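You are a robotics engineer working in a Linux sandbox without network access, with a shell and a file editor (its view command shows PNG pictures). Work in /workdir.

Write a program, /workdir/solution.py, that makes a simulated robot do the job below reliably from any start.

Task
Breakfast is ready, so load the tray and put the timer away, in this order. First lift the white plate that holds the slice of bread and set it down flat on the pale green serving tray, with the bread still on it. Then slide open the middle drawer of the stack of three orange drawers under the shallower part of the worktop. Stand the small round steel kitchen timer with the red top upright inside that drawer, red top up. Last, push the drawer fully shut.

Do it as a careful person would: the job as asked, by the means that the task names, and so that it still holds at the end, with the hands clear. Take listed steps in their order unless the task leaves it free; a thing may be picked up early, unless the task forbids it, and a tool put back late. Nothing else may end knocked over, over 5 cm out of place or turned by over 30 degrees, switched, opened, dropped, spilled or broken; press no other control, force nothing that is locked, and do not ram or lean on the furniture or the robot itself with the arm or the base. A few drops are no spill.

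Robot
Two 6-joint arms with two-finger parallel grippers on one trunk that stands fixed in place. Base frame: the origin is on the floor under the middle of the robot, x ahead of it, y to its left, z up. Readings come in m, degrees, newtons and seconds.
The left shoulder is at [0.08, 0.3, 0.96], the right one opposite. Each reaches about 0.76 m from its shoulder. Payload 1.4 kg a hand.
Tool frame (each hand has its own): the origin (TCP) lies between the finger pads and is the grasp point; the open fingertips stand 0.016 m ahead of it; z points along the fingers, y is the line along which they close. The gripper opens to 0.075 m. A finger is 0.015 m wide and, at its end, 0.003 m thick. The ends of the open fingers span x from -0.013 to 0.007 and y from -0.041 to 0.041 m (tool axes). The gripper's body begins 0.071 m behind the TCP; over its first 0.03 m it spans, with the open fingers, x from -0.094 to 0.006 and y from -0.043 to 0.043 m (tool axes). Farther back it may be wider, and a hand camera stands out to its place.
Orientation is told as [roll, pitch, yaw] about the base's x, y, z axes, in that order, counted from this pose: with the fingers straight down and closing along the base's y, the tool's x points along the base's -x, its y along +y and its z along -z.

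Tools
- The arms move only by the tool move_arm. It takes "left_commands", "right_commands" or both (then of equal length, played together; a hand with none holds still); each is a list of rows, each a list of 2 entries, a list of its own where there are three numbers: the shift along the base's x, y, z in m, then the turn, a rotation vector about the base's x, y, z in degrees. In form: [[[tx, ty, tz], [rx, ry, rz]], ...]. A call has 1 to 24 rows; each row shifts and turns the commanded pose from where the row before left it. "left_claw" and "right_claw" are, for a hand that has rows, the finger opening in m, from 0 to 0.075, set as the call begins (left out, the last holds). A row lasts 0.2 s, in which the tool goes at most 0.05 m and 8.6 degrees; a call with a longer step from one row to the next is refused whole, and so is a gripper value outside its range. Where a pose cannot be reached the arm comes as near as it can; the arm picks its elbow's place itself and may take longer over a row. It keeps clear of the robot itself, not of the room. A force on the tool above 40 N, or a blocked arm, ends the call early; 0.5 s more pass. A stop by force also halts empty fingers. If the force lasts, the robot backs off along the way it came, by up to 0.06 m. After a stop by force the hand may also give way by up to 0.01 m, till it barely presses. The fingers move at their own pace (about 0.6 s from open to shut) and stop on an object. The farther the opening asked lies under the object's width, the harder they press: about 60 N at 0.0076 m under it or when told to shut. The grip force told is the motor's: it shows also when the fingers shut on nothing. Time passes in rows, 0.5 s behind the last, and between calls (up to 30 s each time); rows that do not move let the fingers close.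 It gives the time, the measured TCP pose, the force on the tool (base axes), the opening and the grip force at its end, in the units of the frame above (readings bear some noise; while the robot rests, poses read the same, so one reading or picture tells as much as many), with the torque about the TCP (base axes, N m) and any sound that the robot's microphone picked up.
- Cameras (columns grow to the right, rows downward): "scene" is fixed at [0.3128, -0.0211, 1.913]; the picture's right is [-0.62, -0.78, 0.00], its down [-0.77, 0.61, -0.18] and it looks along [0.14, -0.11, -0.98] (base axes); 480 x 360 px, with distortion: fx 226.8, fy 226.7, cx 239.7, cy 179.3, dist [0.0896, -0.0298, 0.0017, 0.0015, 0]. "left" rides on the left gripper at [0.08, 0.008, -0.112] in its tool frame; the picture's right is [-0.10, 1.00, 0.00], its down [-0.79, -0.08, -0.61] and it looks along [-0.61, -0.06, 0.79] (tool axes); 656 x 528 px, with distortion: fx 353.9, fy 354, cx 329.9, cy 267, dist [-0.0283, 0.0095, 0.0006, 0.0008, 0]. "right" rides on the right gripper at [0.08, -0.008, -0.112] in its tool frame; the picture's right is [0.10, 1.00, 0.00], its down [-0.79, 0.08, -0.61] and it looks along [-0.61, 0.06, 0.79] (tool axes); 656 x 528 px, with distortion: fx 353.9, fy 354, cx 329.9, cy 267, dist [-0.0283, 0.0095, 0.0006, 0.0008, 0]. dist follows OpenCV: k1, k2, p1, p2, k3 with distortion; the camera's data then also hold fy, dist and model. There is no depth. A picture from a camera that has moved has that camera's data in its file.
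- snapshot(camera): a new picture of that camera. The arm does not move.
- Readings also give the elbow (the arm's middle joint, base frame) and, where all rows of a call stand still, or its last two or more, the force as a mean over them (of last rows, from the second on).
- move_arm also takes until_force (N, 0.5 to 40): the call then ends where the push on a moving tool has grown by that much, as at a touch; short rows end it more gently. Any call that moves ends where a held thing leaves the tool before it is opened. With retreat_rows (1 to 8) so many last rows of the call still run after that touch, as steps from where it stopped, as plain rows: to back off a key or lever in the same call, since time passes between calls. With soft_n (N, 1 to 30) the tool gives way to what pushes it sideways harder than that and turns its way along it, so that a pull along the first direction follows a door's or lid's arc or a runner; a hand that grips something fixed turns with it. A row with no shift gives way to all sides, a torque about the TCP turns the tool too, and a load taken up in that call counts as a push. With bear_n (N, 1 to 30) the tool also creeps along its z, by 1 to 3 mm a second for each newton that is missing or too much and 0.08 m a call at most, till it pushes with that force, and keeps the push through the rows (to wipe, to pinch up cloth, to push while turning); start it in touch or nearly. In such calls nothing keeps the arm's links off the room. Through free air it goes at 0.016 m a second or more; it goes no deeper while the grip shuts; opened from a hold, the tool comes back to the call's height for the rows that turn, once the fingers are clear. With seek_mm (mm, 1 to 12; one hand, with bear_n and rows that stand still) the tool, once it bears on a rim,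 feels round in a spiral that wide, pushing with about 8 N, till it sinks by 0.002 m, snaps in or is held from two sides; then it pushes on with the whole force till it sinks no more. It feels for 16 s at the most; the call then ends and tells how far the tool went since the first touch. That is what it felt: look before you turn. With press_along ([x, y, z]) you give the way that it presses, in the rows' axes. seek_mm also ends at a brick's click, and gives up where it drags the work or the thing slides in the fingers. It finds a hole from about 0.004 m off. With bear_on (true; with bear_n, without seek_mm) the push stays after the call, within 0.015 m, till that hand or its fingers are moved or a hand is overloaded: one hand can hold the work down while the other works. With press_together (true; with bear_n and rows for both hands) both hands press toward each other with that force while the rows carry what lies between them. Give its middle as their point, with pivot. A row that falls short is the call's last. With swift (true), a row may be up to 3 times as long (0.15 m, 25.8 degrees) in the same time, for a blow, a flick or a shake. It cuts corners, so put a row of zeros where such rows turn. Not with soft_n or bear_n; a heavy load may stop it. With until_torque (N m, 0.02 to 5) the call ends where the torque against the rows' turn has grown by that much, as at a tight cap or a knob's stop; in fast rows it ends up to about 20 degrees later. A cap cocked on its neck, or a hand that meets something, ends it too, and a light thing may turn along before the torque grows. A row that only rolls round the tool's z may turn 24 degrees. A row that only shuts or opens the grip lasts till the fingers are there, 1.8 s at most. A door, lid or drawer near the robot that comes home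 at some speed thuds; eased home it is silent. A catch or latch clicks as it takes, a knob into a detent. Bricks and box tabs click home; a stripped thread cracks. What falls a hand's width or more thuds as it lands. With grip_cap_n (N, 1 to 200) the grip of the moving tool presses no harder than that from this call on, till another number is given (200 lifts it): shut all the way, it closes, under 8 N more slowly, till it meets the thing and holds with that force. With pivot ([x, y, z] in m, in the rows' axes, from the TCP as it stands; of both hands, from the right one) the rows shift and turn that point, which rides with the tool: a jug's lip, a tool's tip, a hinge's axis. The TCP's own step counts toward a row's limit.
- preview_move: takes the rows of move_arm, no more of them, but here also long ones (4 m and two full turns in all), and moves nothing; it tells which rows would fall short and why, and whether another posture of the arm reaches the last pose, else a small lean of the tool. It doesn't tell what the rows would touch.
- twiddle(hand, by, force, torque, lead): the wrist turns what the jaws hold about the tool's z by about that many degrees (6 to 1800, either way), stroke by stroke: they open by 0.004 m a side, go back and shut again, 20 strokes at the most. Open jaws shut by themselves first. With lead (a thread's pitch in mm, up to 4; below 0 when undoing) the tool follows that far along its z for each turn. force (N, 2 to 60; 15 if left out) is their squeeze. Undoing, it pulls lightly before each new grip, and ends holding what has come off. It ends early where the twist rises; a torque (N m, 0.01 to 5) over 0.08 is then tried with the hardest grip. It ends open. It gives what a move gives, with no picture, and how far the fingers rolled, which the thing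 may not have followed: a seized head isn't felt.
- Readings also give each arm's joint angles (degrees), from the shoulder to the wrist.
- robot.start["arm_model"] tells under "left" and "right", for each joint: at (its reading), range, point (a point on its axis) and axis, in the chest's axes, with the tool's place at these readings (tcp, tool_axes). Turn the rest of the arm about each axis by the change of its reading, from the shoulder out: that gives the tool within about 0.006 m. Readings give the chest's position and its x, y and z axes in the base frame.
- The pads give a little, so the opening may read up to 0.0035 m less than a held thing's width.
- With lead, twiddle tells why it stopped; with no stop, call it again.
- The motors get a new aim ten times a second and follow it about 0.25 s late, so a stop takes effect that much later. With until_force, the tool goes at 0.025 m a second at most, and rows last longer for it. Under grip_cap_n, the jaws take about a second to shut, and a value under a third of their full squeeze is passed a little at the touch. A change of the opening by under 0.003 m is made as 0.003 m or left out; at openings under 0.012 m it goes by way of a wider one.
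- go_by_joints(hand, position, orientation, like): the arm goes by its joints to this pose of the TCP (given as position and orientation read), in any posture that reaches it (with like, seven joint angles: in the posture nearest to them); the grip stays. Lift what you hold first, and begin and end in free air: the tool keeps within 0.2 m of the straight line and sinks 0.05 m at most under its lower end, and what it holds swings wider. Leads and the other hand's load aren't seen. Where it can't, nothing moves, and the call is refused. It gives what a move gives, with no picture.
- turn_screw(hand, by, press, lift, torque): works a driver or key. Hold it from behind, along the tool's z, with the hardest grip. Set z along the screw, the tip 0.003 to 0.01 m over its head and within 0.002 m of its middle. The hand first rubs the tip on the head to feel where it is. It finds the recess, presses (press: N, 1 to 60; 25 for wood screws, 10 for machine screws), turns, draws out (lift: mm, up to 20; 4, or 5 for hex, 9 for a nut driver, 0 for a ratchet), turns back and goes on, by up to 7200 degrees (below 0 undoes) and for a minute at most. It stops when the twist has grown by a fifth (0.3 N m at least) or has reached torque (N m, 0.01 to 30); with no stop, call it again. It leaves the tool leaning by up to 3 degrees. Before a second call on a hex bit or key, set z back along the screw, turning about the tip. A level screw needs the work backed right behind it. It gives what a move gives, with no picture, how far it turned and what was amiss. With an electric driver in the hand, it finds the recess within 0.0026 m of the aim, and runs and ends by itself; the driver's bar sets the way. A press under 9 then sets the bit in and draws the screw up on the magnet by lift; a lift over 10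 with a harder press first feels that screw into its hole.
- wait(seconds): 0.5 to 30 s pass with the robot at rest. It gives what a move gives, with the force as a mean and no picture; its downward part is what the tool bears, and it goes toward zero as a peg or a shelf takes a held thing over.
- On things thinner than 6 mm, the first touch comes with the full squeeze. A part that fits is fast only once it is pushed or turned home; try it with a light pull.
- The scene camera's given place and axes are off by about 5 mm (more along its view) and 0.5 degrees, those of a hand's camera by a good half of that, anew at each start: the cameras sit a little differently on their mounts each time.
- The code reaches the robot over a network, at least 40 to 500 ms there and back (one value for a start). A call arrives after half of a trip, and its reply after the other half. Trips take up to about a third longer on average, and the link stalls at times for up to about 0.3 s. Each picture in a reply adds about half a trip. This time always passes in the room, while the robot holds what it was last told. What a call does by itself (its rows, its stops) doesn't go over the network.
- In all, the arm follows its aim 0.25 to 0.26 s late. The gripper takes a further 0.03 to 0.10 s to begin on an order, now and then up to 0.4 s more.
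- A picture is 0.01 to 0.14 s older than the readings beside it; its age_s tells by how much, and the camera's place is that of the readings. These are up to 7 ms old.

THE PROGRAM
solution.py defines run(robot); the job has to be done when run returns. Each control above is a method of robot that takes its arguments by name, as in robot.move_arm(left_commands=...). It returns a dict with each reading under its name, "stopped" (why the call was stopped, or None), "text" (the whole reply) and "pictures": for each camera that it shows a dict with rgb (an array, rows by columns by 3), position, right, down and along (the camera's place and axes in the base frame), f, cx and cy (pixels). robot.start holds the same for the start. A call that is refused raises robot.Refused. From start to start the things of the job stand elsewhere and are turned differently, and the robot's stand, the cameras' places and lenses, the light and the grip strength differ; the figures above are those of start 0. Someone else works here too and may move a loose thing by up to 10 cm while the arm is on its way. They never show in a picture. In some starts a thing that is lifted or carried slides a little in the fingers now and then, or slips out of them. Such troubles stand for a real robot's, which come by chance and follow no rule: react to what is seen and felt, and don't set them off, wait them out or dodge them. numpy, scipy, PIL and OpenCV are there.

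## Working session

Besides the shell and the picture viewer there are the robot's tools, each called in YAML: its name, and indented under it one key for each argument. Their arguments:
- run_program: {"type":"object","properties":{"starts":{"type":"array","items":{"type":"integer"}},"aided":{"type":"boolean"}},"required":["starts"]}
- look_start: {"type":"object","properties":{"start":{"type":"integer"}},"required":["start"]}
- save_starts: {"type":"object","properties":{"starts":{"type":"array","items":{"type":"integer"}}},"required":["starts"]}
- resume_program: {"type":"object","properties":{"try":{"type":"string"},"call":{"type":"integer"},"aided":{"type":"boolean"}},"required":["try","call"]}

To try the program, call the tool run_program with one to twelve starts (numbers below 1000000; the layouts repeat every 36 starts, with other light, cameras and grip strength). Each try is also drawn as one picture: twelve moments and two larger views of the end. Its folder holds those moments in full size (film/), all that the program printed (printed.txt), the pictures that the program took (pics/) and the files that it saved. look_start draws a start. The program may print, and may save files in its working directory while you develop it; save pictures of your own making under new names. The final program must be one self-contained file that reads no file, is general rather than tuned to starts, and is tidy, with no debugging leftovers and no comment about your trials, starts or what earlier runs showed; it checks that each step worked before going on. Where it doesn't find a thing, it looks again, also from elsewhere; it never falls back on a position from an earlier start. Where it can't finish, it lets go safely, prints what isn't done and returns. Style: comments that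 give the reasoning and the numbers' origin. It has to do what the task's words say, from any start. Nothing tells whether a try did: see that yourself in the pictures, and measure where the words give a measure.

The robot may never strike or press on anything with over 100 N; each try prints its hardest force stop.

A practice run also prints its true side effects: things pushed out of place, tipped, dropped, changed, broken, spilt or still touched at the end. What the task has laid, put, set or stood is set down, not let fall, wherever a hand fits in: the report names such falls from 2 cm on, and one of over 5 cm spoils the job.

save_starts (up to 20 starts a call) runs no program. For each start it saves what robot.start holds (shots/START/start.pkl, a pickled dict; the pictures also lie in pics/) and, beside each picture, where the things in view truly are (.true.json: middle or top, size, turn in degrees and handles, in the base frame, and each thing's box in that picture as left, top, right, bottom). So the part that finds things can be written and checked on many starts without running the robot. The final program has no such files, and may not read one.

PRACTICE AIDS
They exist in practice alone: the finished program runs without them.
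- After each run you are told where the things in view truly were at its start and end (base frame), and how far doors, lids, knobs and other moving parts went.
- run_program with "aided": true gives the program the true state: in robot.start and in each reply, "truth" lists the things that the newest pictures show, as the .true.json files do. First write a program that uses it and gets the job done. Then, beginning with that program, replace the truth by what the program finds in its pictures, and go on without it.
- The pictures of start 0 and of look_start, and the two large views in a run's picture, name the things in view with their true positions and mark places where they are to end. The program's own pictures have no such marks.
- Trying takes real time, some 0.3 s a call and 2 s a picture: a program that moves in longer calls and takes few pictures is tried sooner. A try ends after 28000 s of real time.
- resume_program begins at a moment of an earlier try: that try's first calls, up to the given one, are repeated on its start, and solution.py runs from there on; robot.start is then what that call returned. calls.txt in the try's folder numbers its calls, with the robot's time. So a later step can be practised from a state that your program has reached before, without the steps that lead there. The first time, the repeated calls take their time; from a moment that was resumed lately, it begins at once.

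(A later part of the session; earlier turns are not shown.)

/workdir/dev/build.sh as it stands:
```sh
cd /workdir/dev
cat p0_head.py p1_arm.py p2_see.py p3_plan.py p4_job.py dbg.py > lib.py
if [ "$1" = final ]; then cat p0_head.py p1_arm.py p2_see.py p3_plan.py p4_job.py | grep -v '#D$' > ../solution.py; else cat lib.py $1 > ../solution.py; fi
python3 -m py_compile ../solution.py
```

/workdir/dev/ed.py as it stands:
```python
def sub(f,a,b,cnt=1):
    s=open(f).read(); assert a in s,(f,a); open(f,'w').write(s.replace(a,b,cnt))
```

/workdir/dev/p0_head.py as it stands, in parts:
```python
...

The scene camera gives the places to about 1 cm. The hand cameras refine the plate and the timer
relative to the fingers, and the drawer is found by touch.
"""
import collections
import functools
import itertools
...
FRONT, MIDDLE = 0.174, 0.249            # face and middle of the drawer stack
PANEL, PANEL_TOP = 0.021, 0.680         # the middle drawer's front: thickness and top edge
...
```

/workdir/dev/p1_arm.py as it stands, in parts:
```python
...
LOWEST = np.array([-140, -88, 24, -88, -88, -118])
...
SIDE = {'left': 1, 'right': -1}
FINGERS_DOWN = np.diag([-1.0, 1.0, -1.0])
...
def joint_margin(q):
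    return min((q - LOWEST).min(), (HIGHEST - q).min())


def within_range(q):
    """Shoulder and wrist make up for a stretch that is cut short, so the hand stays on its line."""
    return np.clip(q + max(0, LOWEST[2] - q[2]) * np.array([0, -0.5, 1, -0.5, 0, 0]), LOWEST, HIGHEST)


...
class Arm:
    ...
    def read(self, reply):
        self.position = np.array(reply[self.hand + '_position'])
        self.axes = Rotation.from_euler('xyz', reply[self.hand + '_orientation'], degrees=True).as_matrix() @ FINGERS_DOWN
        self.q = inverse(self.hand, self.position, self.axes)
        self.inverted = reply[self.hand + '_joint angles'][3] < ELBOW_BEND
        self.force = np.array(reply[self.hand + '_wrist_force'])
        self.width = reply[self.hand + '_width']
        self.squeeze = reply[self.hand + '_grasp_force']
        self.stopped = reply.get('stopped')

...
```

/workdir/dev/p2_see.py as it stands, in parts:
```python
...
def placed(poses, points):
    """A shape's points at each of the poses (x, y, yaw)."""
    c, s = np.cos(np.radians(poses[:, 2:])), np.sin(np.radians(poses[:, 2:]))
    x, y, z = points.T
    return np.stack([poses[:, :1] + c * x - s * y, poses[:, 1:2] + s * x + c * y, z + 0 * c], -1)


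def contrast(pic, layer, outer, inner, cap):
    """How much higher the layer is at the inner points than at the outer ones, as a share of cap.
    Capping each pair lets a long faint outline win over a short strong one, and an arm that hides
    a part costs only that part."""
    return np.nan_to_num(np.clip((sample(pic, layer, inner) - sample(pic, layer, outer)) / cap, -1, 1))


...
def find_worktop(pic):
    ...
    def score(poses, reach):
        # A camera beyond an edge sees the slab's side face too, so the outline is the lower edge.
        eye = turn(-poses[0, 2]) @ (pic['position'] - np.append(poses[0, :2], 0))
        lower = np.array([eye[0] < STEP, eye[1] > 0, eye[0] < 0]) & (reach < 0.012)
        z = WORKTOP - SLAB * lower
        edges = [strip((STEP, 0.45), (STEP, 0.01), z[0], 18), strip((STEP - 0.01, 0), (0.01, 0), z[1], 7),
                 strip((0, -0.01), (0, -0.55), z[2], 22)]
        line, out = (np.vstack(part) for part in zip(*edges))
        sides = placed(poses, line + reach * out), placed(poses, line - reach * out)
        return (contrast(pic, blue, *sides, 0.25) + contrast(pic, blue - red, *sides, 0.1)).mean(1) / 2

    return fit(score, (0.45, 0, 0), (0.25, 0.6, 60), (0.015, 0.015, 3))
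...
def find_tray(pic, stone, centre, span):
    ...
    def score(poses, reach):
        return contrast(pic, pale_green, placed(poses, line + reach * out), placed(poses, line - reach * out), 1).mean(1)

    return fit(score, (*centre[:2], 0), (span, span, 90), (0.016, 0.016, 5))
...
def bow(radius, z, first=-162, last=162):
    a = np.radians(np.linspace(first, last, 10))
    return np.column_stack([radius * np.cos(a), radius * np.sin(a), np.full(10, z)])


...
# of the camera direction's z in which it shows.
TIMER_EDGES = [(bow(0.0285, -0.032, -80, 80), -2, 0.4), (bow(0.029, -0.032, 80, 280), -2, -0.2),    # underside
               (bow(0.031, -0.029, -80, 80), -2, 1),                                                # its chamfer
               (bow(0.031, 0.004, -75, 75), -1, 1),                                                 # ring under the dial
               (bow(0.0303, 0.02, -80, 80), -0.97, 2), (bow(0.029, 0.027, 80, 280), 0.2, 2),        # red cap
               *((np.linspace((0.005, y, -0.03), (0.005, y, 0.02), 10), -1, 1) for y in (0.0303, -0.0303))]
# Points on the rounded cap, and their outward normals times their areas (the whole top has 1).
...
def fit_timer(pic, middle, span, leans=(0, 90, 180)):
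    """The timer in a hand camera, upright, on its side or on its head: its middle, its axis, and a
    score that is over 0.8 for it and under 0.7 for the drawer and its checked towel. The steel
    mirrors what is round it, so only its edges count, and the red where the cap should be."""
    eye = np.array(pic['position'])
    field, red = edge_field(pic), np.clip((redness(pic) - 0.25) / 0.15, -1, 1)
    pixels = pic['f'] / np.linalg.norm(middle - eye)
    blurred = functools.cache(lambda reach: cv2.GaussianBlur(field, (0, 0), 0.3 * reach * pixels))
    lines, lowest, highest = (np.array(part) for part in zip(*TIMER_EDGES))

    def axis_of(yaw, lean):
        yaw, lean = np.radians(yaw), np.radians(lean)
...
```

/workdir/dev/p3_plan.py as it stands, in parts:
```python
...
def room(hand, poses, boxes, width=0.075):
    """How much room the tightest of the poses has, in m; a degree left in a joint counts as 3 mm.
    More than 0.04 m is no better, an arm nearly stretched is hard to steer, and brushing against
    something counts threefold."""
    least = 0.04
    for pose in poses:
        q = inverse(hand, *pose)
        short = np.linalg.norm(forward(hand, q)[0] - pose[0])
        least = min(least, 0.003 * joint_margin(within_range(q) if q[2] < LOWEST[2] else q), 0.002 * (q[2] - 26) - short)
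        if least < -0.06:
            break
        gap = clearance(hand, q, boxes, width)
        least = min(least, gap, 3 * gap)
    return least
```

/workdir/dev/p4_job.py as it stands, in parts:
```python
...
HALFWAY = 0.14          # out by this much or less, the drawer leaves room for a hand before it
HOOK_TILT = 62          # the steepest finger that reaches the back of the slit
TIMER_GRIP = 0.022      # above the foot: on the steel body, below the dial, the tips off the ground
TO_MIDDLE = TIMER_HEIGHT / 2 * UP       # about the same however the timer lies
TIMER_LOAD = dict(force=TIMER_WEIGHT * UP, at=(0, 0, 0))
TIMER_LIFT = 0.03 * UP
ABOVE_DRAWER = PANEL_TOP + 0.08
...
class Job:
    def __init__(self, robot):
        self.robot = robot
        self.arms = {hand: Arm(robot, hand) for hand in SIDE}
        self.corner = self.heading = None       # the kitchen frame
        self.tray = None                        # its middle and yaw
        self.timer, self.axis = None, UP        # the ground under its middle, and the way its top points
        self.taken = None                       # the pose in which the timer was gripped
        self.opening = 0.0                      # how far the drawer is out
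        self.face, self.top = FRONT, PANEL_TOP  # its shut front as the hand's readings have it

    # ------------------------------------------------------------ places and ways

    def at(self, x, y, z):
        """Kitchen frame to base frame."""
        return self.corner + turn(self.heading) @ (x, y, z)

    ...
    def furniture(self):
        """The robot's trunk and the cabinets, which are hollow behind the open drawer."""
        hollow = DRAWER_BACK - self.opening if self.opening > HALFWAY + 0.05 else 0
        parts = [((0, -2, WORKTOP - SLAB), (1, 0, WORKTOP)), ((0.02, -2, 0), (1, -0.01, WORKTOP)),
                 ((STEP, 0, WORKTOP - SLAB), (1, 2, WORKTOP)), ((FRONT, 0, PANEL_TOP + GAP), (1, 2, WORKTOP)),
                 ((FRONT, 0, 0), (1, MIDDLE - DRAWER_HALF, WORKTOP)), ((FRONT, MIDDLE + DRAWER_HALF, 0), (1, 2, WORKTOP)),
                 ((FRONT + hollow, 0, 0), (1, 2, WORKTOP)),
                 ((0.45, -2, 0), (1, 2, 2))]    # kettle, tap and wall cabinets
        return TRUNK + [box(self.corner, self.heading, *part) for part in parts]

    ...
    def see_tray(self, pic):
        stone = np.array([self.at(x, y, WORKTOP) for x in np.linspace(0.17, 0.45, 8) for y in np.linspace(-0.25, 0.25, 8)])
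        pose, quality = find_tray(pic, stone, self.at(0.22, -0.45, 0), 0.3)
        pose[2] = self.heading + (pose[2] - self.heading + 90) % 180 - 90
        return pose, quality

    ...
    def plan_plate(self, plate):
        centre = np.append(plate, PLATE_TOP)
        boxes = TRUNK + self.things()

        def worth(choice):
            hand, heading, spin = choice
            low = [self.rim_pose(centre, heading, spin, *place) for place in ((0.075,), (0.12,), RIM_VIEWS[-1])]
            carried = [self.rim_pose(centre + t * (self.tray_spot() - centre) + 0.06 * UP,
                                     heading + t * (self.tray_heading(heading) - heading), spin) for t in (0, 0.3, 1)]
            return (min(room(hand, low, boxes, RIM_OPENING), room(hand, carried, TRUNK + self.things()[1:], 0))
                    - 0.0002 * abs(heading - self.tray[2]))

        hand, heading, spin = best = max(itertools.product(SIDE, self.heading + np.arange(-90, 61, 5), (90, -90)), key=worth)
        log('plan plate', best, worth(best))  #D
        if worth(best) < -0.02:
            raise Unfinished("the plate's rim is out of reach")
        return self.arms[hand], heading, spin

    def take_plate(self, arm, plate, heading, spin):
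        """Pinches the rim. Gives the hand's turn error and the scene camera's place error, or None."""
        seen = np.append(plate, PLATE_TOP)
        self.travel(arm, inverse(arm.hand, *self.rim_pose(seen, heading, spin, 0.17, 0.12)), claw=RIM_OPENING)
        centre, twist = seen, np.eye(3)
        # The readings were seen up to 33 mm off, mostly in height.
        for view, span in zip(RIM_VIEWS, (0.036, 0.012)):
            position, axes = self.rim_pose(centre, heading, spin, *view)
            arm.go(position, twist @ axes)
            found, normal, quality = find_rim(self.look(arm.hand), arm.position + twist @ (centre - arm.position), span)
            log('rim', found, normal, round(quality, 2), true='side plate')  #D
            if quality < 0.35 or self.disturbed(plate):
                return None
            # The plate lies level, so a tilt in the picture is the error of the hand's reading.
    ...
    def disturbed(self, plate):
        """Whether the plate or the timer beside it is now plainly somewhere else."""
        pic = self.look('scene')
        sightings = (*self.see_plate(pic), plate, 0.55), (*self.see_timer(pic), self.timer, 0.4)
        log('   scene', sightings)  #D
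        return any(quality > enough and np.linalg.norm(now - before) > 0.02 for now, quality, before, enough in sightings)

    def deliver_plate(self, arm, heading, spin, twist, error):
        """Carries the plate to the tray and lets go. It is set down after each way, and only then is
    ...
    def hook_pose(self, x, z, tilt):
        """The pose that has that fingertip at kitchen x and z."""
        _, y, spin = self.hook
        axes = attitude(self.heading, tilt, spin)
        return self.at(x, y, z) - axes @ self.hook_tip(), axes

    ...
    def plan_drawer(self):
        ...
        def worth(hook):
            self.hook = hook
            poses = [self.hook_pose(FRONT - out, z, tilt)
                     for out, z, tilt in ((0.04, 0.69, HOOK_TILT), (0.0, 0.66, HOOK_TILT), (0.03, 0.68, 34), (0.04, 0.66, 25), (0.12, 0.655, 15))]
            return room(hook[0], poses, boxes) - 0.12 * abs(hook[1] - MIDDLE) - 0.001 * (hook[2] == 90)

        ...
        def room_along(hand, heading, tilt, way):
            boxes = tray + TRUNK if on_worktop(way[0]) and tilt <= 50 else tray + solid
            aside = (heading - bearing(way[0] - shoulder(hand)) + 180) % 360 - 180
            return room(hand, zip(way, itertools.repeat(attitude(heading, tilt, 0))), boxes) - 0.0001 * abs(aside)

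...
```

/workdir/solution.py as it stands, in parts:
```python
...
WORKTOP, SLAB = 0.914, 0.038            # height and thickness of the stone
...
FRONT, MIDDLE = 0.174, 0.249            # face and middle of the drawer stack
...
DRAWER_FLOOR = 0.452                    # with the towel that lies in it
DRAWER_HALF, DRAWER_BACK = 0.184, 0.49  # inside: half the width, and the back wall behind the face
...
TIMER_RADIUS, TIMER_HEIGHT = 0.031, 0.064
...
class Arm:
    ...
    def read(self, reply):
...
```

```bash
cd /workdir/dev; sed -n 380,741p p4_job.py
```

```text
    def open_drawer(self):
        self.plan_drawer()
        arm = self.arms[self.hook[0]]
        self.travel(arm, inverse(arm.hand, *self.hook_pose(FRONT - 0.07, PANEL_TOP, HOOK_TILT)), claw=OPEN)
        self.face = front = self.touch_front(arm, FRONT)
        self.top = PANEL_TOP + 0.01     # the links sag, so the readings mostly run high
        for _ in range(5):
            top = self.top
            if not any(self.pry(arm, front, top + rise) for rise in SLIT_TRIES):
                break
            if self.draw_out(arm):
                return
            # The finger slipped off somewhere: sweep the drawer to where it can be felt for.
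            self.push_halfway(arm)
            self.push_in(arm)
            front = self.touch_front(arm, self.face - 0.03)
        raise Unfinished('the finger got no hold on the drawer')

    def pry(self, arm, front, top):
        """Slides a finger into the slit and steepens it. Its back bears on the drawer above and
        keeps that shut, while its tip drags the front out by a centimetre. That makes room for
        a second stroke, in which the tip goes down behind the front."""
        arm.go(*self.hook_pose(front - 0.03, top + GAP / 2 + 0.004, HOOK_TILT))
        arm.settle(*self.hook_pose(front - 0.008, top + GAP / 2 + 0.002, HOOK_TILT), step=0.01)
        arm.feel(turn(self.heading) @ (0.96, 0, -0.28), 0.042)
        x, _, z = self.fingertip(arm)
        log('slit', self.fingertip(arm), x - front, robot_force(arm), true='drawers')  #D
        if x - front < 0.6 * PANEL:
            arm.go(*self.hook_pose(front - 0.02, z + 0.004, HOOK_TILT), free=False)
            return False
        press = dict(force=-3 * UP, at=self.hook_tip(), free=False)
        for stroke in range(4):
            arm.go(*self.hook_pose(x - 0.002, z - 0.001 - 0.002 * bool(stroke), HOOK_TILT), **press)
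            if not stroke:
                self.top = self.fingertip(arm)[2]
            behind = self.fingertip(arm)[2] < self.top - 0.003
            log('top', self.fingertip(arm), behind, robot_force(arm), true='drawers')  #D
            self.lever(arm, x - 0.001, press)
            if behind:
                break
            arm.go(*self.hook_pose(x - 0.012, self.top + 0.003, HOOK_TILT), step=0.015, free=False)
            log('flat', self.fingertip(arm), robot_force(arm), true='drawers')  #D
            arm.go(*self.hook_pose(x - 0.002, self.top + 0.001, HOOK_TILT), free=False)
            log('in', self.fingertip(arm), robot_force(arm), true='drawers')  #D
        for back, tilt in ((0.02, 40), (0.07, 36)):
            arm.go(*self.hook_pose(x - back, self.top - 0.015, tilt), step=0.006, **press)
            log('lever', self.fingertip(arm), robot_force(arm), true='drawers')  #D
        return True

    def lever(self, arm, x, press):
        """Steepens the finger whose tip is at x till the slit has forced that back by 1 cm. It
        wedges there, so it is turned in small steps from where it has got to, and drawn back by
        1 mm for each degree that it lags."""
        wall, aim = x, HOOK_TILT
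        for _ in range(12):
            now, _, z = self.fingertip(arm)
            tilt = np.degrees(np.arccos(-arm.axes[2, 2]))
            log('   step', tilt, self.fingertip(arm), robot_force(arm), true='drawers')  #D
            if tilt < 34 or now < wall - 0.011:
                break
            back = 0.001 * max(0, tilt - aim)
            x, aim = min(x, now + 0.001) - back, tilt - 4
            arm.go(*self.hook_pose(x, z + back / 2, aim), **press)

    def slide(self, arm, x, tilt, step, depth=0.025, **load):
        """Moves the finger to kitchen x, that deep below the front's top. The steeper the finger,
        the less the wrist's error shows in its height, so the felt height counts for less."""
        top = np.interp(tilt, (0, HOOK_TILT), ((self.top + PANEL_TOP) / 2, self.top))
        arm.go(*self.hook_pose(x, top - depth, tilt), step=step, free=False, **load)

    def draw_out(self, arm):
        # So flat a finger holds only while pressed down. Now there is room to let go of the front,
        # stand the finger up and reach well down behind it.
        x, _, z = self.fingertip(arm)
        arm.go(*self.hook_pose(x + 0.01, z, 27), free=False, step=0.015)
        log('stood', self.fingertip(arm), robot_force(arm), true='drawers')  #D
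        self.slide(arm, x + 0.01, 25, 0.006, depth=0.02)
        log('deep', self.fingertip(arm), robot_force(arm), true='drawers')  #D
        # The runners' drag would bend the wrist and lift the finger out. So the commands lead by
        # that drag, which is corrected from the lag, and press down a little.
        drag = DRAWER_DRAG
        for self.opening, tilt in ((HALFWAY, 15), (self.pull - 0.04, self.pull_tilt), (self.pull, self.pull_tilt)):
            x = self.face + PANEL - self.opening
            self.slide(arm, x, tilt, 0.015, force=turn(self.heading) @ (-drag, 0, -1.5), at=self.hook_tip())
            log('out', self.fingertip(arm), x, drag, robot_force(arm), true='drawers')  #D
            drag = np.clip(drag + (self.fingertip(arm)[0] - x) / 0.009, 0, 12)
        came = self.pinch_front(arm, 1)
        self.park(arm)
        return came

    def pinch_front(self, arm, side):
        """Centres the fingers on the front, inward (1) or outward (-1), and shuts them for a moment:
        they tell whether it came along, and how far. Then lifts them off it."""
        arm.go(arm.position + side * (OPEN - PANEL) / 2 * turn(self.heading) @ X, free=False)
        arm.grip(PANEL - 0.006)
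        found = arm.width > PANEL - 0.003
        if found:
            self.opening = self.face + PANEL / 2 - self.local(arm.position)[0]
        log('squeeze', arm.width, arm.squeeze, self.opening, true='drawers')  #D
        arm.grip(OPEN)
        arm.go(arm.position + 0.08 * UP, free=False)
        return found

    def push_halfway(self, arm, depth=0.03):
        """Far out there is no room between the front and the robot, so the open hand takes the front
        between its fingers from above and pushes with the outer one, slowly, so that what stands in
        the drawer stays put."""
        x = self.face - self.opening + (PANEL + OPEN) / 2
        self.travel(arm, inverse(arm.hand, *self.hook_pose(x, self.top + 0.08, self.pull_tilt)), claw=OPEN)
        arm.settle(*self.hook_pose(x, self.top + 0.025, self.pull_tilt), within=0.004)
        # Where the hand leans back, the outer fingertip is the higher one.
        self.slide(arm, x, self.pull_tilt, 0.01, depth + OPEN * max(0, -np.sin(np.radians(self.pull_tilt))))
        self.slide(arm, self.face - HALFWAY + OPEN, 15, 0.01, depth - 0.01)
        log('half shut', self.fingertip(arm), true='drawers')  #D
        return self.pinch_front(arm, -1)

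    def push_in(self, arm):
        """Pushes the drawer from halfway to 3 cm from shut, with a fingertip on its face."""
        x = self.face - HALFWAY - 0.05
        arm.go(*self.hook_pose(x, self.top + 0.05, 35))
        self.slide(arm, x, 35, 0.02, depth=0.03)
        log('before', self.fingertip(arm), true='drawers')  #D
        self.slide(arm, self.face - 0.1, 55, 0.008, depth=0.03)
        self.slide(arm, self.face - 0.025, HOOK_TILT, 0.008, depth=0.03)
        log('pushed', self.fingertip(arm), true='drawers')  #D
        self.opening = 0.0

    def shut_drawer(self):
        arm = self.arms[self.hook[0]]
        if not any(self.push_halfway(arm, depth) for depth in (0.03, 0.04, 0.05)):
            raise Unfinished('the drawer does not follow the hand')
        self.push_in(arm)
        # The arm gives about 1 mm a newton here, so aiming past the face is a light push.
        for beyond in (0.008, 0.016, 0.024):
            self.slide(arm, self.face + beyond, HOOK_TILT, 0.001, depth=0.03)
            log('home', self.fingertip(arm), robot_force(arm), true='drawers')  #D
            self.slide(arm, self.face - 0.02, HOOK_TILT, 0.01, depth=0.03)
            shut = self.touch_front(arm, self.face) > self.face - 0.002
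            if shut:
                break
        # A finger that wedges in the slit draws the drawer above out by up to a centimetre.
        arm.go(*self.hook_pose(self.face - 0.035, self.top, HOOK_TILT))
        self.touch_front(arm, self.face, self.top + GAP + 0.02)
        arm.go(*self.hook_pose(self.face - 0.07, PANEL_TOP, HOOK_TILT))
        self.park(arm)
        if not shut:
            raise Unfinished('the drawer does not go home')

    # ------------------------------------------------------------ the timer

    def under(self, middle):
        """The ground under the timer. A hand's camera is 2 cm off at times, but the drawer's walls hold it."""
        if on_worktop(middle):
            return np.append(middle[:2], WORKTOP)
        x, y, _ = self.local(middle)
        leeway = DRAWER_HALF - TIMER_RADIUS
        return self.at(max(x, FRONT - self.opening + 0.027 + TIMER_RADIUS), np.clip(y, MIDDLE - leeway, MIDDLE + leeway), DRAWER_FLOOR)

    def seek_timer(self):
        """Upright, the timer shows in the scene camera; on its side, its cap scores up to 0.5 there.
        One that has fallen over is looked for with a hand's camera, all over the drawer and on the
        worktop's corner."""
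        foot, quality = self.see_timer(self.look('scene'))
        self.timer, self.axis = None, UP
        if quality >= 0.6:
            self.timer = foot
            return
        arm, best = self.arms[self.hook[0]], 0.8
        views = [(self.at(-0.05, MIDDLE + y, ABOVE_DRAWER), tilt, self.at(0.25 + FRONT - self.opening, MIDDLE, DRAWER_FLOOR),
                  (0.23, DRAWER_HALF, 0)) for y, tilt in ((0, -15), (0.05, 10), (-0.05, 10), (-0.05, -10), (0.05, -10))]
        views.append((self.at(-0.08, -0.05, WORKTOP + 0.18), 25, self.at(0.12, -0.05, WORKTOP), (0.15, 0.15, 0)))
        for position, tilt, ground, span in views:
            axes = attitude(self.heading, tilt, 0)
            if best > 1.2 or room(arm.hand, [(position, axes)], self.furniture() + self.drawer(), 0) < 0.005:
                continue
            self.travel(arm, inverse(arm.hand, position, axes), claw=0.0)
            middle, axis, quality = fit_timer(self.look(arm.hand), ground + TO_MIDDLE, abs(turn(self.heading)) @ span)
            log('seek', self.local(middle), axis, round(quality, 2), true='kitchen timer')  #D
            if quality > best:
                self.timer, self.axis, best = self.under(middle), axis, quality
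        self.park(arm)
        if self.timer is None:
            self.timer = self.locate('timer', self.see_timer, 0.4)

    def approach(self, middle, axes):
        """The hand's way from free air to the timer: down, then along the fingers. They grip the
        steel body, or the two ends where they close along the timer's axis."""
        across = self.axis - (self.axis @ axes[:, 1]) * axes[:, 1]
        grasp = middle - (TIMER_HEIGHT / 2 - TIMER_GRIP) * across
        before = grasp - 0.1 * axes[:, 2]
        return np.append(before[:2], max(before[2] + 0.05, ABOVE_DRAWER)), before, grasp

    def plan_timer(self, spots):
        """The best way to take the timer and put it on one of the spots, or None. An upright timer
        is put with the tilt it was taken with; a fallen one is righted by putting it with another.
        Where one grip can't do that, it is first laid down so that the next one can."""
        solid, tray = self.furniture() + self.drawer(wall=0.1), self.things()[:1]
        # A flatter hand reaches farther, but past 50 degrees its camera hangs lower than the
        # timer's foot, which works only beside the worktop's edge. Past -35 its body does.
        tilts = range(-35, 61 if on_worktop(spots[0]) else 51, 5)

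        def room_along(hand, heading, tilt, way):
            boxes = tray + TRUNK if on_worktop(way[0]) and tilt <= 50 else tray + solid
            aside = (heading - bearing(way[0] - shoulder(hand)) + 180) % 360 - 180
            return room(hand, zip(way, itertools.repeat(attitude(heading, tilt, 0))), boxes) - 0.0001 * abs(aside)

        def taking(hand, heading, tilt):
            entry, before, grasp = self.approach(self.timer + TO_MIDDLE, attitude(heading, tilt, 0))
            if on_worktop(grasp):
                return room_along(hand, heading, tilt, [grasp, grasp + TIMER_LIFT]), heading
            return room_along(hand, heading, tilt, [grasp, (grasp + before) / 2, *np.linspace(before, entry, 4)]), heading

        @functools.cache
        def over_spot(hand, yaw, tilt, i):
            top = WORKTOP + TIMER_GRIP + TIMER_LIFT[2] if on_worktop(self.timer) else ABOVE_DRAWER
            way = np.linspace(spots[i] + TIMER_GRIP * UP, (*spots[i][:2], top), 2 if on_worktop(spots[i]) else 6)
            return room_along(hand, self.heading + yaw, tilt, way) - 0.0003 * i

        @functools.cache
        def putting(hand, tilt, swing):
            """For a timer that is laid down, swing is the next grip's heading from this one's."""
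            return max((over_spot(hand, yaw, tilt, i) if swing is None else
                        min(over_spot(hand, yaw, tilt, i), over_spot(hand, (yaw + swing) % 360, 45, i)), yaw, i)
                       for yaw in range(0, 360, 15) for i in range(len(spots)))

        plans = []
        for hand, tilt in itertools.product(SIDE, tilts):
            if abs(self.axis[2]) < 0.5:
                takes = [taking(hand, bearing(self.axis) + yaw, tilt) for yaw in range(0, 360, 90)]
            else:
                takes = [max(taking(hand, self.heading + yaw, tilt) for yaw in range(0, 360, 15))]
            for (take, heading), put_tilt in itertools.product(takes, [tilt] if self.axis[2] > 0.5 else tilts):
                axis = attitude(0, put_tilt, 0) @ attitude(heading, tilt, 0).T @ self.axis
                lean = np.degrees(np.arccos(np.clip(axis[2], -1, 1)))
                # Let go, it tips back from up to 44 degrees; the hand's errors take 12 of them.
                if take < TOO_FAR or lean > 26 and abs(lean - 90) > 31:
                    continue
                put, yaw, i = putting(hand, put_tilt, None if lean < 45 else round(bearing(-axis)))
                worth = (min(take, put) + 0.1 * (take + put) - 0.0008 * min(lean, abs(lean - 90))
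                         - 0.0001 * (abs(tilt - 25) + abs(put_tilt - 25)))
                plan = Plan(take, put, self.arms[hand], attitude(heading, tilt, 0),
                            attitude(self.heading + yaw, put_tilt, 0), spots[i], lean < 45)
                if put > -0.012:
                    plans.append(((plan.stands and take > 0, worth), plan))
        return max(plans, key=lambda entry: entry[0], default=(None, None))[1]

    def take_timer(self, arm, axes):
        """Steers the open hand round the timer by its camera (6 mm to spare a side) and grips. Where
        the timer turns out not to lie as planned for, that is noted and the hand goes back."""
        middle, leans = self.timer + TO_MIDDLE, (0, 90, 180)
        entry = self.approach(middle, axes)[0]
        self.travel(arm, inverse(arm.hand, entry, axes), claw=OPEN)
        # The readings are up to 3 cm off at first; each look leaves a few mm.
        for back, span in ((0.1, (0.05, 0.05, 0.032)), (0.07, (0.02,) * 3), (0.04, (0.02,) * 3)):
            arm.settle(self.approach(middle, axes)[2] - back * axes[:, 2], axes, within=0.004, step=0.015)
            seen, axis, quality = fit_timer(self.look(arm.hand), middle, span, leans)
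            log('timer', seen, axis, round(quality, 2), arm.position, arm.q[2], true='kitchen timer')  #D
            swing, miss = np.cross(self.axis, axis), seen - middle
            as_planned = axis @ self.axis > 0.95 and np.linalg.norm(miss[:2]) < 0.04
            self.timer, self.axis = self.under(seen), axis
            if quality < 0.8:
                self.timer = None
            if quality < 0.8 or not as_planned or back < 0.05 and abs(miss @ axes[:, 1]) > 0.012:
                break
            middle, axes, leans = seen, rotation(np.degrees(swing)) @ axes, [round(np.degrees(np.arccos(axis[2])))]
        else:
            grasp = self.approach(middle, axes)[2]
            arm.go(grasp, axes, step=0.01, free=False)
            log('round', (arm.position - grasp) * 1000, arm.q[2], true='kitchen timer')  #D
            arm.grip(0.0)
            log('grip', arm.width, arm.position, true='kitchen timer')  #D
            self.timer = None
            if abs(arm.width - 2 * TIMER_RADIUS) < 0.006:
                return True
            arm.grip(OPEN)
        return False

    @staticmethod
    def carry(arm, position, axes):
        """Moves the hand that holds the timer. False if that slipped out of it."""
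        for _ in range(3):
            if arm.settle(position, axes, within=0.006, step=0.02, **TIMER_LOAD) or not arm.holds():
                return arm.holds()
        raise Unfinished('the loaded hand met something on its way')

    def move_timer(self, arm, spot, axes):
        """Carries the held timer to a spot and sets it down. False if it slipped out on the way."""
        self.taken = arm.position, arm.axes
        way = [arm.position + TIMER_LIFT]
        if not on_worktop(arm.position):
            way = self.way_out(arm)
        if not all(self.carry(arm, point, self.taken[1]) for point in way):
            return False
        log('lifted', arm.width, arm.position, true='kitchen timer')  #D
        self.travel(arm, inverse(arm.hand, np.append(spot[:2], way[-1][2]), axes), step=0.02, **TIMER_LOAD)
        log('over', arm.width, arm.position, true='kitchen timer')  #D
        # 8 cm over the spot is clear however far the timer has slid in the fingers.
        return (arm.holds() and self.carry(arm, np.append(spot[:2], min(way[-1][2], spot[2] + 0.08)), axes)
                and self.set_down(arm))

    def set_down(self, arm):
        """Lowers the timer till it stands, lets go and lifts the hand off it. False if it slipped out first."""
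        axes = arm.axes
        if not arm.feel(-UP, 0.14, firm=1.6, **TIMER_LOAD):
            raise Unfinished('the timer found nothing to stand on')
        log('floor', arm.position, arm.holds(), true='kitchen timer')  #D
        held = arm.holds()
        arm.go(arm.position - 0.002 * UP, free=False)
        arm.grip(OPEN)
        log('let go', arm.position, true='kitchen timer')  #D
        arm.go(arm.position - 0.02 * axes[:, 2] + 0.07 * UP, axes, step=0.012, free=False)
        arm.go(np.append(arm.position[:2], max(ABOVE_DRAWER, arm.position[2])), axes)
        log('off', arm.position, true='kitchen timer')  #D
        return held

    def stow_timer(self):
        """Done when the timer was set down and then seen upright in the drawer. One that has
        fallen in is taken up again, even if it landed on its foot, and stood on another spot."""
        inside = [self.at(max(x, FRONT - self.opening + 0.1), MIDDLE + y, DRAWER_FLOOR)
                  for y in (0, 0.045, -0.045, 0.09, -0.09) for x in (0.04, 0.07, 0, -0.04, -0.08)]
        relay = self.at(0.05, -0.05, WORKTOP)
        self.timer, was_set, was_stood = None, False, False
        for _ in range(14):
            if self.timer is None:
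                self.seek_timer()
            if was_stood and self.axis[2] > 0.5 and not on_worktop(self.timer):
                return
            if not was_set:
                spots = [spot for spot in inside if np.linalg.norm(spot - self.timer) > 0.085]
            plan = self.plan_timer(spots)
            log('plan timer', self.local(self.timer), self.axis, show(self, plan))  #D
            # Only the worktop's corner is sure to be in reach of the hand that reaches the drawer.
            tight = not plan or min(plan.taking, plan.putting) < 0.005
            if tight and on_worktop(self.timer) and np.linalg.norm(self.timer - relay) > 0.025:
                plan = self.plan_timer([relay])
                log('plan relay', show(self, plan))  #D
            if not plan:
                raise Unfinished('the timer is out of reach')
            was_set = self.take_timer(plan.arm, plan.axes) and self.move_timer(plan.arm, plan.spot, plan.put_axes)
            was_stood = was_set and plan.stands
            self.back_off(plan.arm)
        raise Unfinished('the timer did not get into the drawer')


def run(robot):
    robot = spy(robot)  #D
    job = Job(robot)
    steps = [('plate on the tray', job.load_tray), ('drawer open', job.open_drawer),
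             ('timer in the drawer', job.stow_timer), ('drawer shut', job.shut_drawer)]
    try:
        job.survey()
        while steps:
            steps[0][1]()
            del steps[0]
    except (Unfinished, robot.Refused) as trouble:
        print('Not done: %s (%s).' % (', '.join(name for name, _ in steps), trouble))
        try:
            job.give_up()
        except (Unfinished, robot.Refused) as trouble:
            print('The hands could not be cleared (%s).' % trouble)
```

```bash
cd /workdir/dev; cp -r . /tmp/dev_backup_$(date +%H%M) 2>/dev/null; cat ed.py; PYTHONPATH=. python3 - <<'E'
from ed import sub
sub('p0_head.py','''The scene camera gives the places to about 1 cm. The hand cameras refine the plate and the timer
relative to the fingers, and the drawer is found by touch.
"""''','''The scene camera gives the places to about 1 cm. The hand cameras refine the plate and the timer
relative to the fingers, and the drawer is found by touch. The plate is pinched by its rim. The
drawer has no handle, so a fingertip levers it out by the slit above its front. Each step is checked
by sight or touch, and is repeated where the thing was moved or has slipped.
"""''')
sub('p4_job.py','# The readings were seen up to 33 mm off, mostly in height.','# Stretched out like this, the hand is up to 33 mm from its reading, mostly in height.')
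sub('p2_see.py','''score that is over 0.8 for it and under 0.7 for the drawer and its checked towel. The steel
    mirrors what is round it, so only its edges count, and the red where the cap should be."""''','''score that is over 0.8 for it, mostly well over, and rarely as high for the drawer's checked towel.
    The steel mirrors what is round it, so only its edges count, and the red where the cap should be."""''')
sub('p4_job.py','''        self.face, self.top = FRONT, PANEL_TOP  # its shut front as the hand's readings have it
''','''        self.face, self.top = FRONT, PANEL_TOP  # its shut front as the hand's readings have it
        self.hook = None                        # the hand that works it, its kitchen y and its spin
        self.pull = self.pull_tilt = None       # how far that hand can draw it out, and at what tilt
''')
E
bash build.sh final; cd ..; python3 -m pyflakes solution.py 2>&1 | head; grep -n "log(\|show(\|lag(\|spy\|#D\|truth\|open(" solution.py; wc solution.py; awk 'length>125' solution.py
```

```text
def sub(f,a,b,cnt=1):
    s=open(f).read(); assert a in s,(f,a); open(f,'w').write(s.replace(a,b,cnt))
python3.13: No module named pyflakes
305:    return cv2.split(np.log(cv2.GaussianBlur(pic['rgb'].astype(np.float32), (0, 0), 0.8) + 12))
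 1269  8981 67850 solution.py
    centres = np.vstack([position + balls[:, :3] @ axes.T, [sway, motor, (top + 3 * elbow) / 4], np.linspace(elbow, pitch, 6)])
                     for out, z, tilt in ((0.04, 0.69, HOOK_TILT), (0.0, 0.66, HOOK_TILT), (0.03, 0.68, 34), (0.04, 0.66, 25), (0.12, 0.655, 15))]
        return self.at(max(x, FRONT - self.opening + 0.027 + TIMER_RADIUS), np.clip(y, MIDDLE - leeway, MIDDLE + leeway), DRAWER_FLOOR)
```

```bash
cd /workdir; cat > dev/unused.py <<'E'
import ast,sys,collections
src=open('/workdir/solution.py').read(); t=ast.parse(src)
loads=collections.Counter(); 
for n in ast.walk(t):
    if isinstance(n,ast.Name) and isinstance(n.ctx,ast.Load): loads[n.id]+=1
    if isinstance(n,ast.Attribute) and isinstance(n.ctx,ast.Load): loads['.'+n.attr]+=1
for n in t.body:
    if isinstance(n,ast.Assign):
        for x in ast.walk(n):
            if isinstance(x,ast.Name) and isinstance(x.ctx,ast.Store) and not loads[x.id]: print('unused const',x.id)
    if isinstance(n,(ast.FunctionDef,ast.ClassDef)) and not loads[n.name]: print('unused def',n.name)
    if isinstance(n,ast.ClassDef):
        for m in n.body:
            if isinstance(m,ast.FunctionDef) and not loads['.'+m.name]: print('unused method',m.name)
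for n in ast.walk(t):
    if isinstance(n,ast.Attribute) and isinstance(n.ctx,ast.Store) and not loads['.'+n.attr]: print('unused attr',n.attr)
    if isinstance(n,ast.FunctionDef):
        st={x.id for x in ast.walk(n) if isinstance(x,ast.Name) and isinstance(x.ctx,ast.Store)}|{a.arg for a in n.args.args}
        ld={x.id for x in ast.walk(n) if isinstance(x,ast.Name) and isinstance(x.ctx,ast.Load)}
        for v in st-ld-{'_','self'}: print('unused local',n.name,v)
E
python3 dev/unused.py; awk 'length>120{print FILENAME": "FNR": "length}' dev/p[0-4]_*.py
```

```text
unused method __init__
unused method __init__
unused def run
dev/p1_arm.py: 108: 122
dev/p2_see.py: 152: 121
dev/p2_see.py: 193: 121
dev/p3_plan.py: 29: 127
dev/p3_plan.py: 44: 121
dev/p4_job.py: 62: 122
dev/p4_job.py: 174: 123
dev/p4_job.py: 248: 125
dev/p4_job.py: 290: 122
dev/p4_job.py: 358: 146
dev/p4_job.py: 538: 135
dev/p4_job.py: 550: 125
dev/p4_job.py: 592: 122
```

```bash
cd /workdir/dev; PYTHONPATH=. python3 - <<'E'
from ed import sub
sub('p1_arm.py','''        self.axes = Rotation.from_euler('xyz', reply[self.hand + '_orientation'], degrees=True).as_matrix() @ FINGERS_DOWN
''','''        angles = reply[self.hand + '_orientation']
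        self.axes = Rotation.from_euler('xyz', angles, degrees=True).as_matrix() @ FINGERS_DOWN
''')
sub('p2_see.py','''        return contrast(pic, pale_green, placed(poses, line + reach * out), placed(poses, line - reach * out), 1).mean(1)
''','''        sides = placed(poses, line + reach * out), placed(poses, line - reach * out)
        return contrast(pic, pale_green, *sides, 1).mean(1)
''')
sub('p2_see.py','''TIMER_EDGES = [(bow(0.0285, -0.032, -80, 80), -2, 0.4), (bow(0.029, -0.032, 80, 280), -2, -0.2),    # underside
               (bow(0.031, -0.029, -80, 80), -2, 1),                                                # its chamfer
               (bow(0.031, 0.004, -75, 75), -1, 1),                                                 # ring under the dial
               (bow(0.0303, 0.02, -80, 80), -0.97, 2), (bow(0.029, 0.027, 80, 280), 0.2, 2),        # red cap
''','''TIMER_EDGES = [(bow(0.0285, -0.032, -80, 80), -2, 0.4), (bow(0.029, -0.032, 80, 280), -2, -0.2),  # underside
               (bow(0.031, -0.029, -80, 80), -2, 1),                                              # its chamfer
               (bow(0.031, 0.004, -75, 75), -1, 1),                                               # ring under the dial
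               (bow(0.0303, 0.02, -80, 80), -0.97, 2), (bow(0.029, 0.027, 80, 280), 0.2, 2),      # red cap
''')
sub('p3_plan.py','''    centres = np.vstack([position + balls[:, :3] @ axes.T, [sway, motor, (top + 3 * elbow) / 4], np.linspace(elbow, pitch, 6)])
''','''    centres = np.vstack([position + balls[:, :3] @ axes.T, [sway, motor, (top + 3 * elbow) / 4],
                         np.linspace(elbow, pitch, 6)])
''')
sub('p3_plan.py','''        least = min(least, 0.003 * joint_margin(within_range(q) if q[2] < LOWEST[2] else q), 0.002 * (q[2] - 26) - short)
''','''        margin = joint_margin(within_range(q) if q[2] < LOWEST[2] else q)
        least = min(least, 0.003 * margin, 0.002 * (q[2] - 26) - short)
''')
sub('p4_job.py','''                 ((FRONT, 0, 0), (1, MIDDLE - DRAWER_HALF, WORKTOP)), ((FRONT, MIDDLE + DRAWER_HALF, 0), (1, 2, WORKTOP)),
''','''                 ((FRONT, 0, 0), (1, MIDDLE - DRAWER_HALF, WORKTOP)),
                 ((FRONT, MIDDLE + DRAWER_HALF, 0), (1, 2, WORKTOP)),
''')
sub('p4_job.py','''        stone = np.array([self.at(x, y, WORKTOP) for x in np.linspace(0.17, 0.45, 8) for y in np.linspace(-0.25, 0.25, 8)])
''','''        stone = np.array([self.at(x, y, WORKTOP)
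                          for x in np.linspace(0.17, 0.45, 8) for y in np.linspace(-0.25, 0.25, 8)])
''')
sub('p4_job.py','''        hand, heading, spin = best = max(itertools.product(SIDE, self.heading + np.arange(-90, 61, 5), (90, -90)), key=worth)
''','''        choices = itertools.product(SIDE, self.heading + np.arange(-90, 61, 5), (90, -90))
        hand, heading, spin = best = max(choices, key=worth)
''')
sub('p4_job.py','''        return any(quality > enough and np.linalg.norm(now - before) > 0.02 for now, quality, before, enough in sightings)
''','''        return any(quality > enough and np.linalg.norm(now - before) > 0.02
                   for now, quality, before, enough in sightings)
''')
sub('p4_job.py','''            poses = [self.hook_pose(FRONT - out, z, tilt)
                     for out, z, tilt in ((0.04, 0.69, HOOK_TILT), (0.0, 0.66, HOOK_TILT), (0.03, 0.68, 34), (0.04, 0.66, 25), (0.12, 0.655, 15))]
''','''            poses = [self.hook_pose(FRONT - out, z, tilt) for out, z, tilt in HOOK_WAY]
''')
sub('p4_job.py','''HOOK_TILT = 62          # the steepest finger that reaches the back of the slit
''','''HOOK_TILT = 62          # the steepest finger that reaches the back of the slit
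# The fingertip's distance from the face, its height and its tilt, as it feels, levers and pulls.
HOOK_WAY = (0.04, 0.69, HOOK_TILT), (0, 0.66, HOOK_TILT), (0.03, 0.68, 34), (0.04, 0.66, 25), (0.12, 0.655, 15)
''')
sub('p4_job.py','''        return self.at(max(x, FRONT - self.opening + 0.027 + TIMER_RADIUS), np.clip(y, MIDDLE - leeway, MIDDLE + leeway), DRAWER_FLOOR)
''','''        return self.at(max(x, FRONT - self.opening + 0.027 + TIMER_RADIUS),
                       np.clip(y, MIDDLE - leeway, MIDDLE + leeway), DRAWER_FLOOR)
''')
sub('p4_job.py','''        views = [(self.at(-0.05, MIDDLE + y, ABOVE_DRAWER), tilt, self.at(0.25 + FRONT - self.opening, MIDDLE, DRAWER_FLOOR),
                  (0.23, DRAWER_HALF, 0)) for y, tilt in ((0, -15), (0.05, 10), (-0.05, 10), (-0.05, -10), (0.05, -10))]
''','''        floor = self.at(0.25 + FRONT - self.opening, MIDDLE, DRAWER_FLOOR), (0.23, DRAWER_HALF, 0)
        views = [(self.at(-0.05, MIDDLE + y, ABOVE_DRAWER), tilt, *floor)
                 for y, tilt in ((0, -15), (0.05, 10), (-0.05, 10), (-0.05, -10), (0.05, -10))]
''')
sub('p4_job.py','''            return room_along(hand, heading, tilt, [grasp, (grasp + before) / 2, *np.linspace(before, entry, 4)]), heading
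''','''            way = [grasp, (grasp + before) / 2, *np.linspace(before, entry, 4)]
            return room_along(hand, heading, tilt, way), heading
''')
E
bash build.sh final; python3 unused.py; awk 'length>120{print FILENAME": "FNR": "length}' ../solution.py
```

```text
unused method __init__
unused method __init__
unused def run
```

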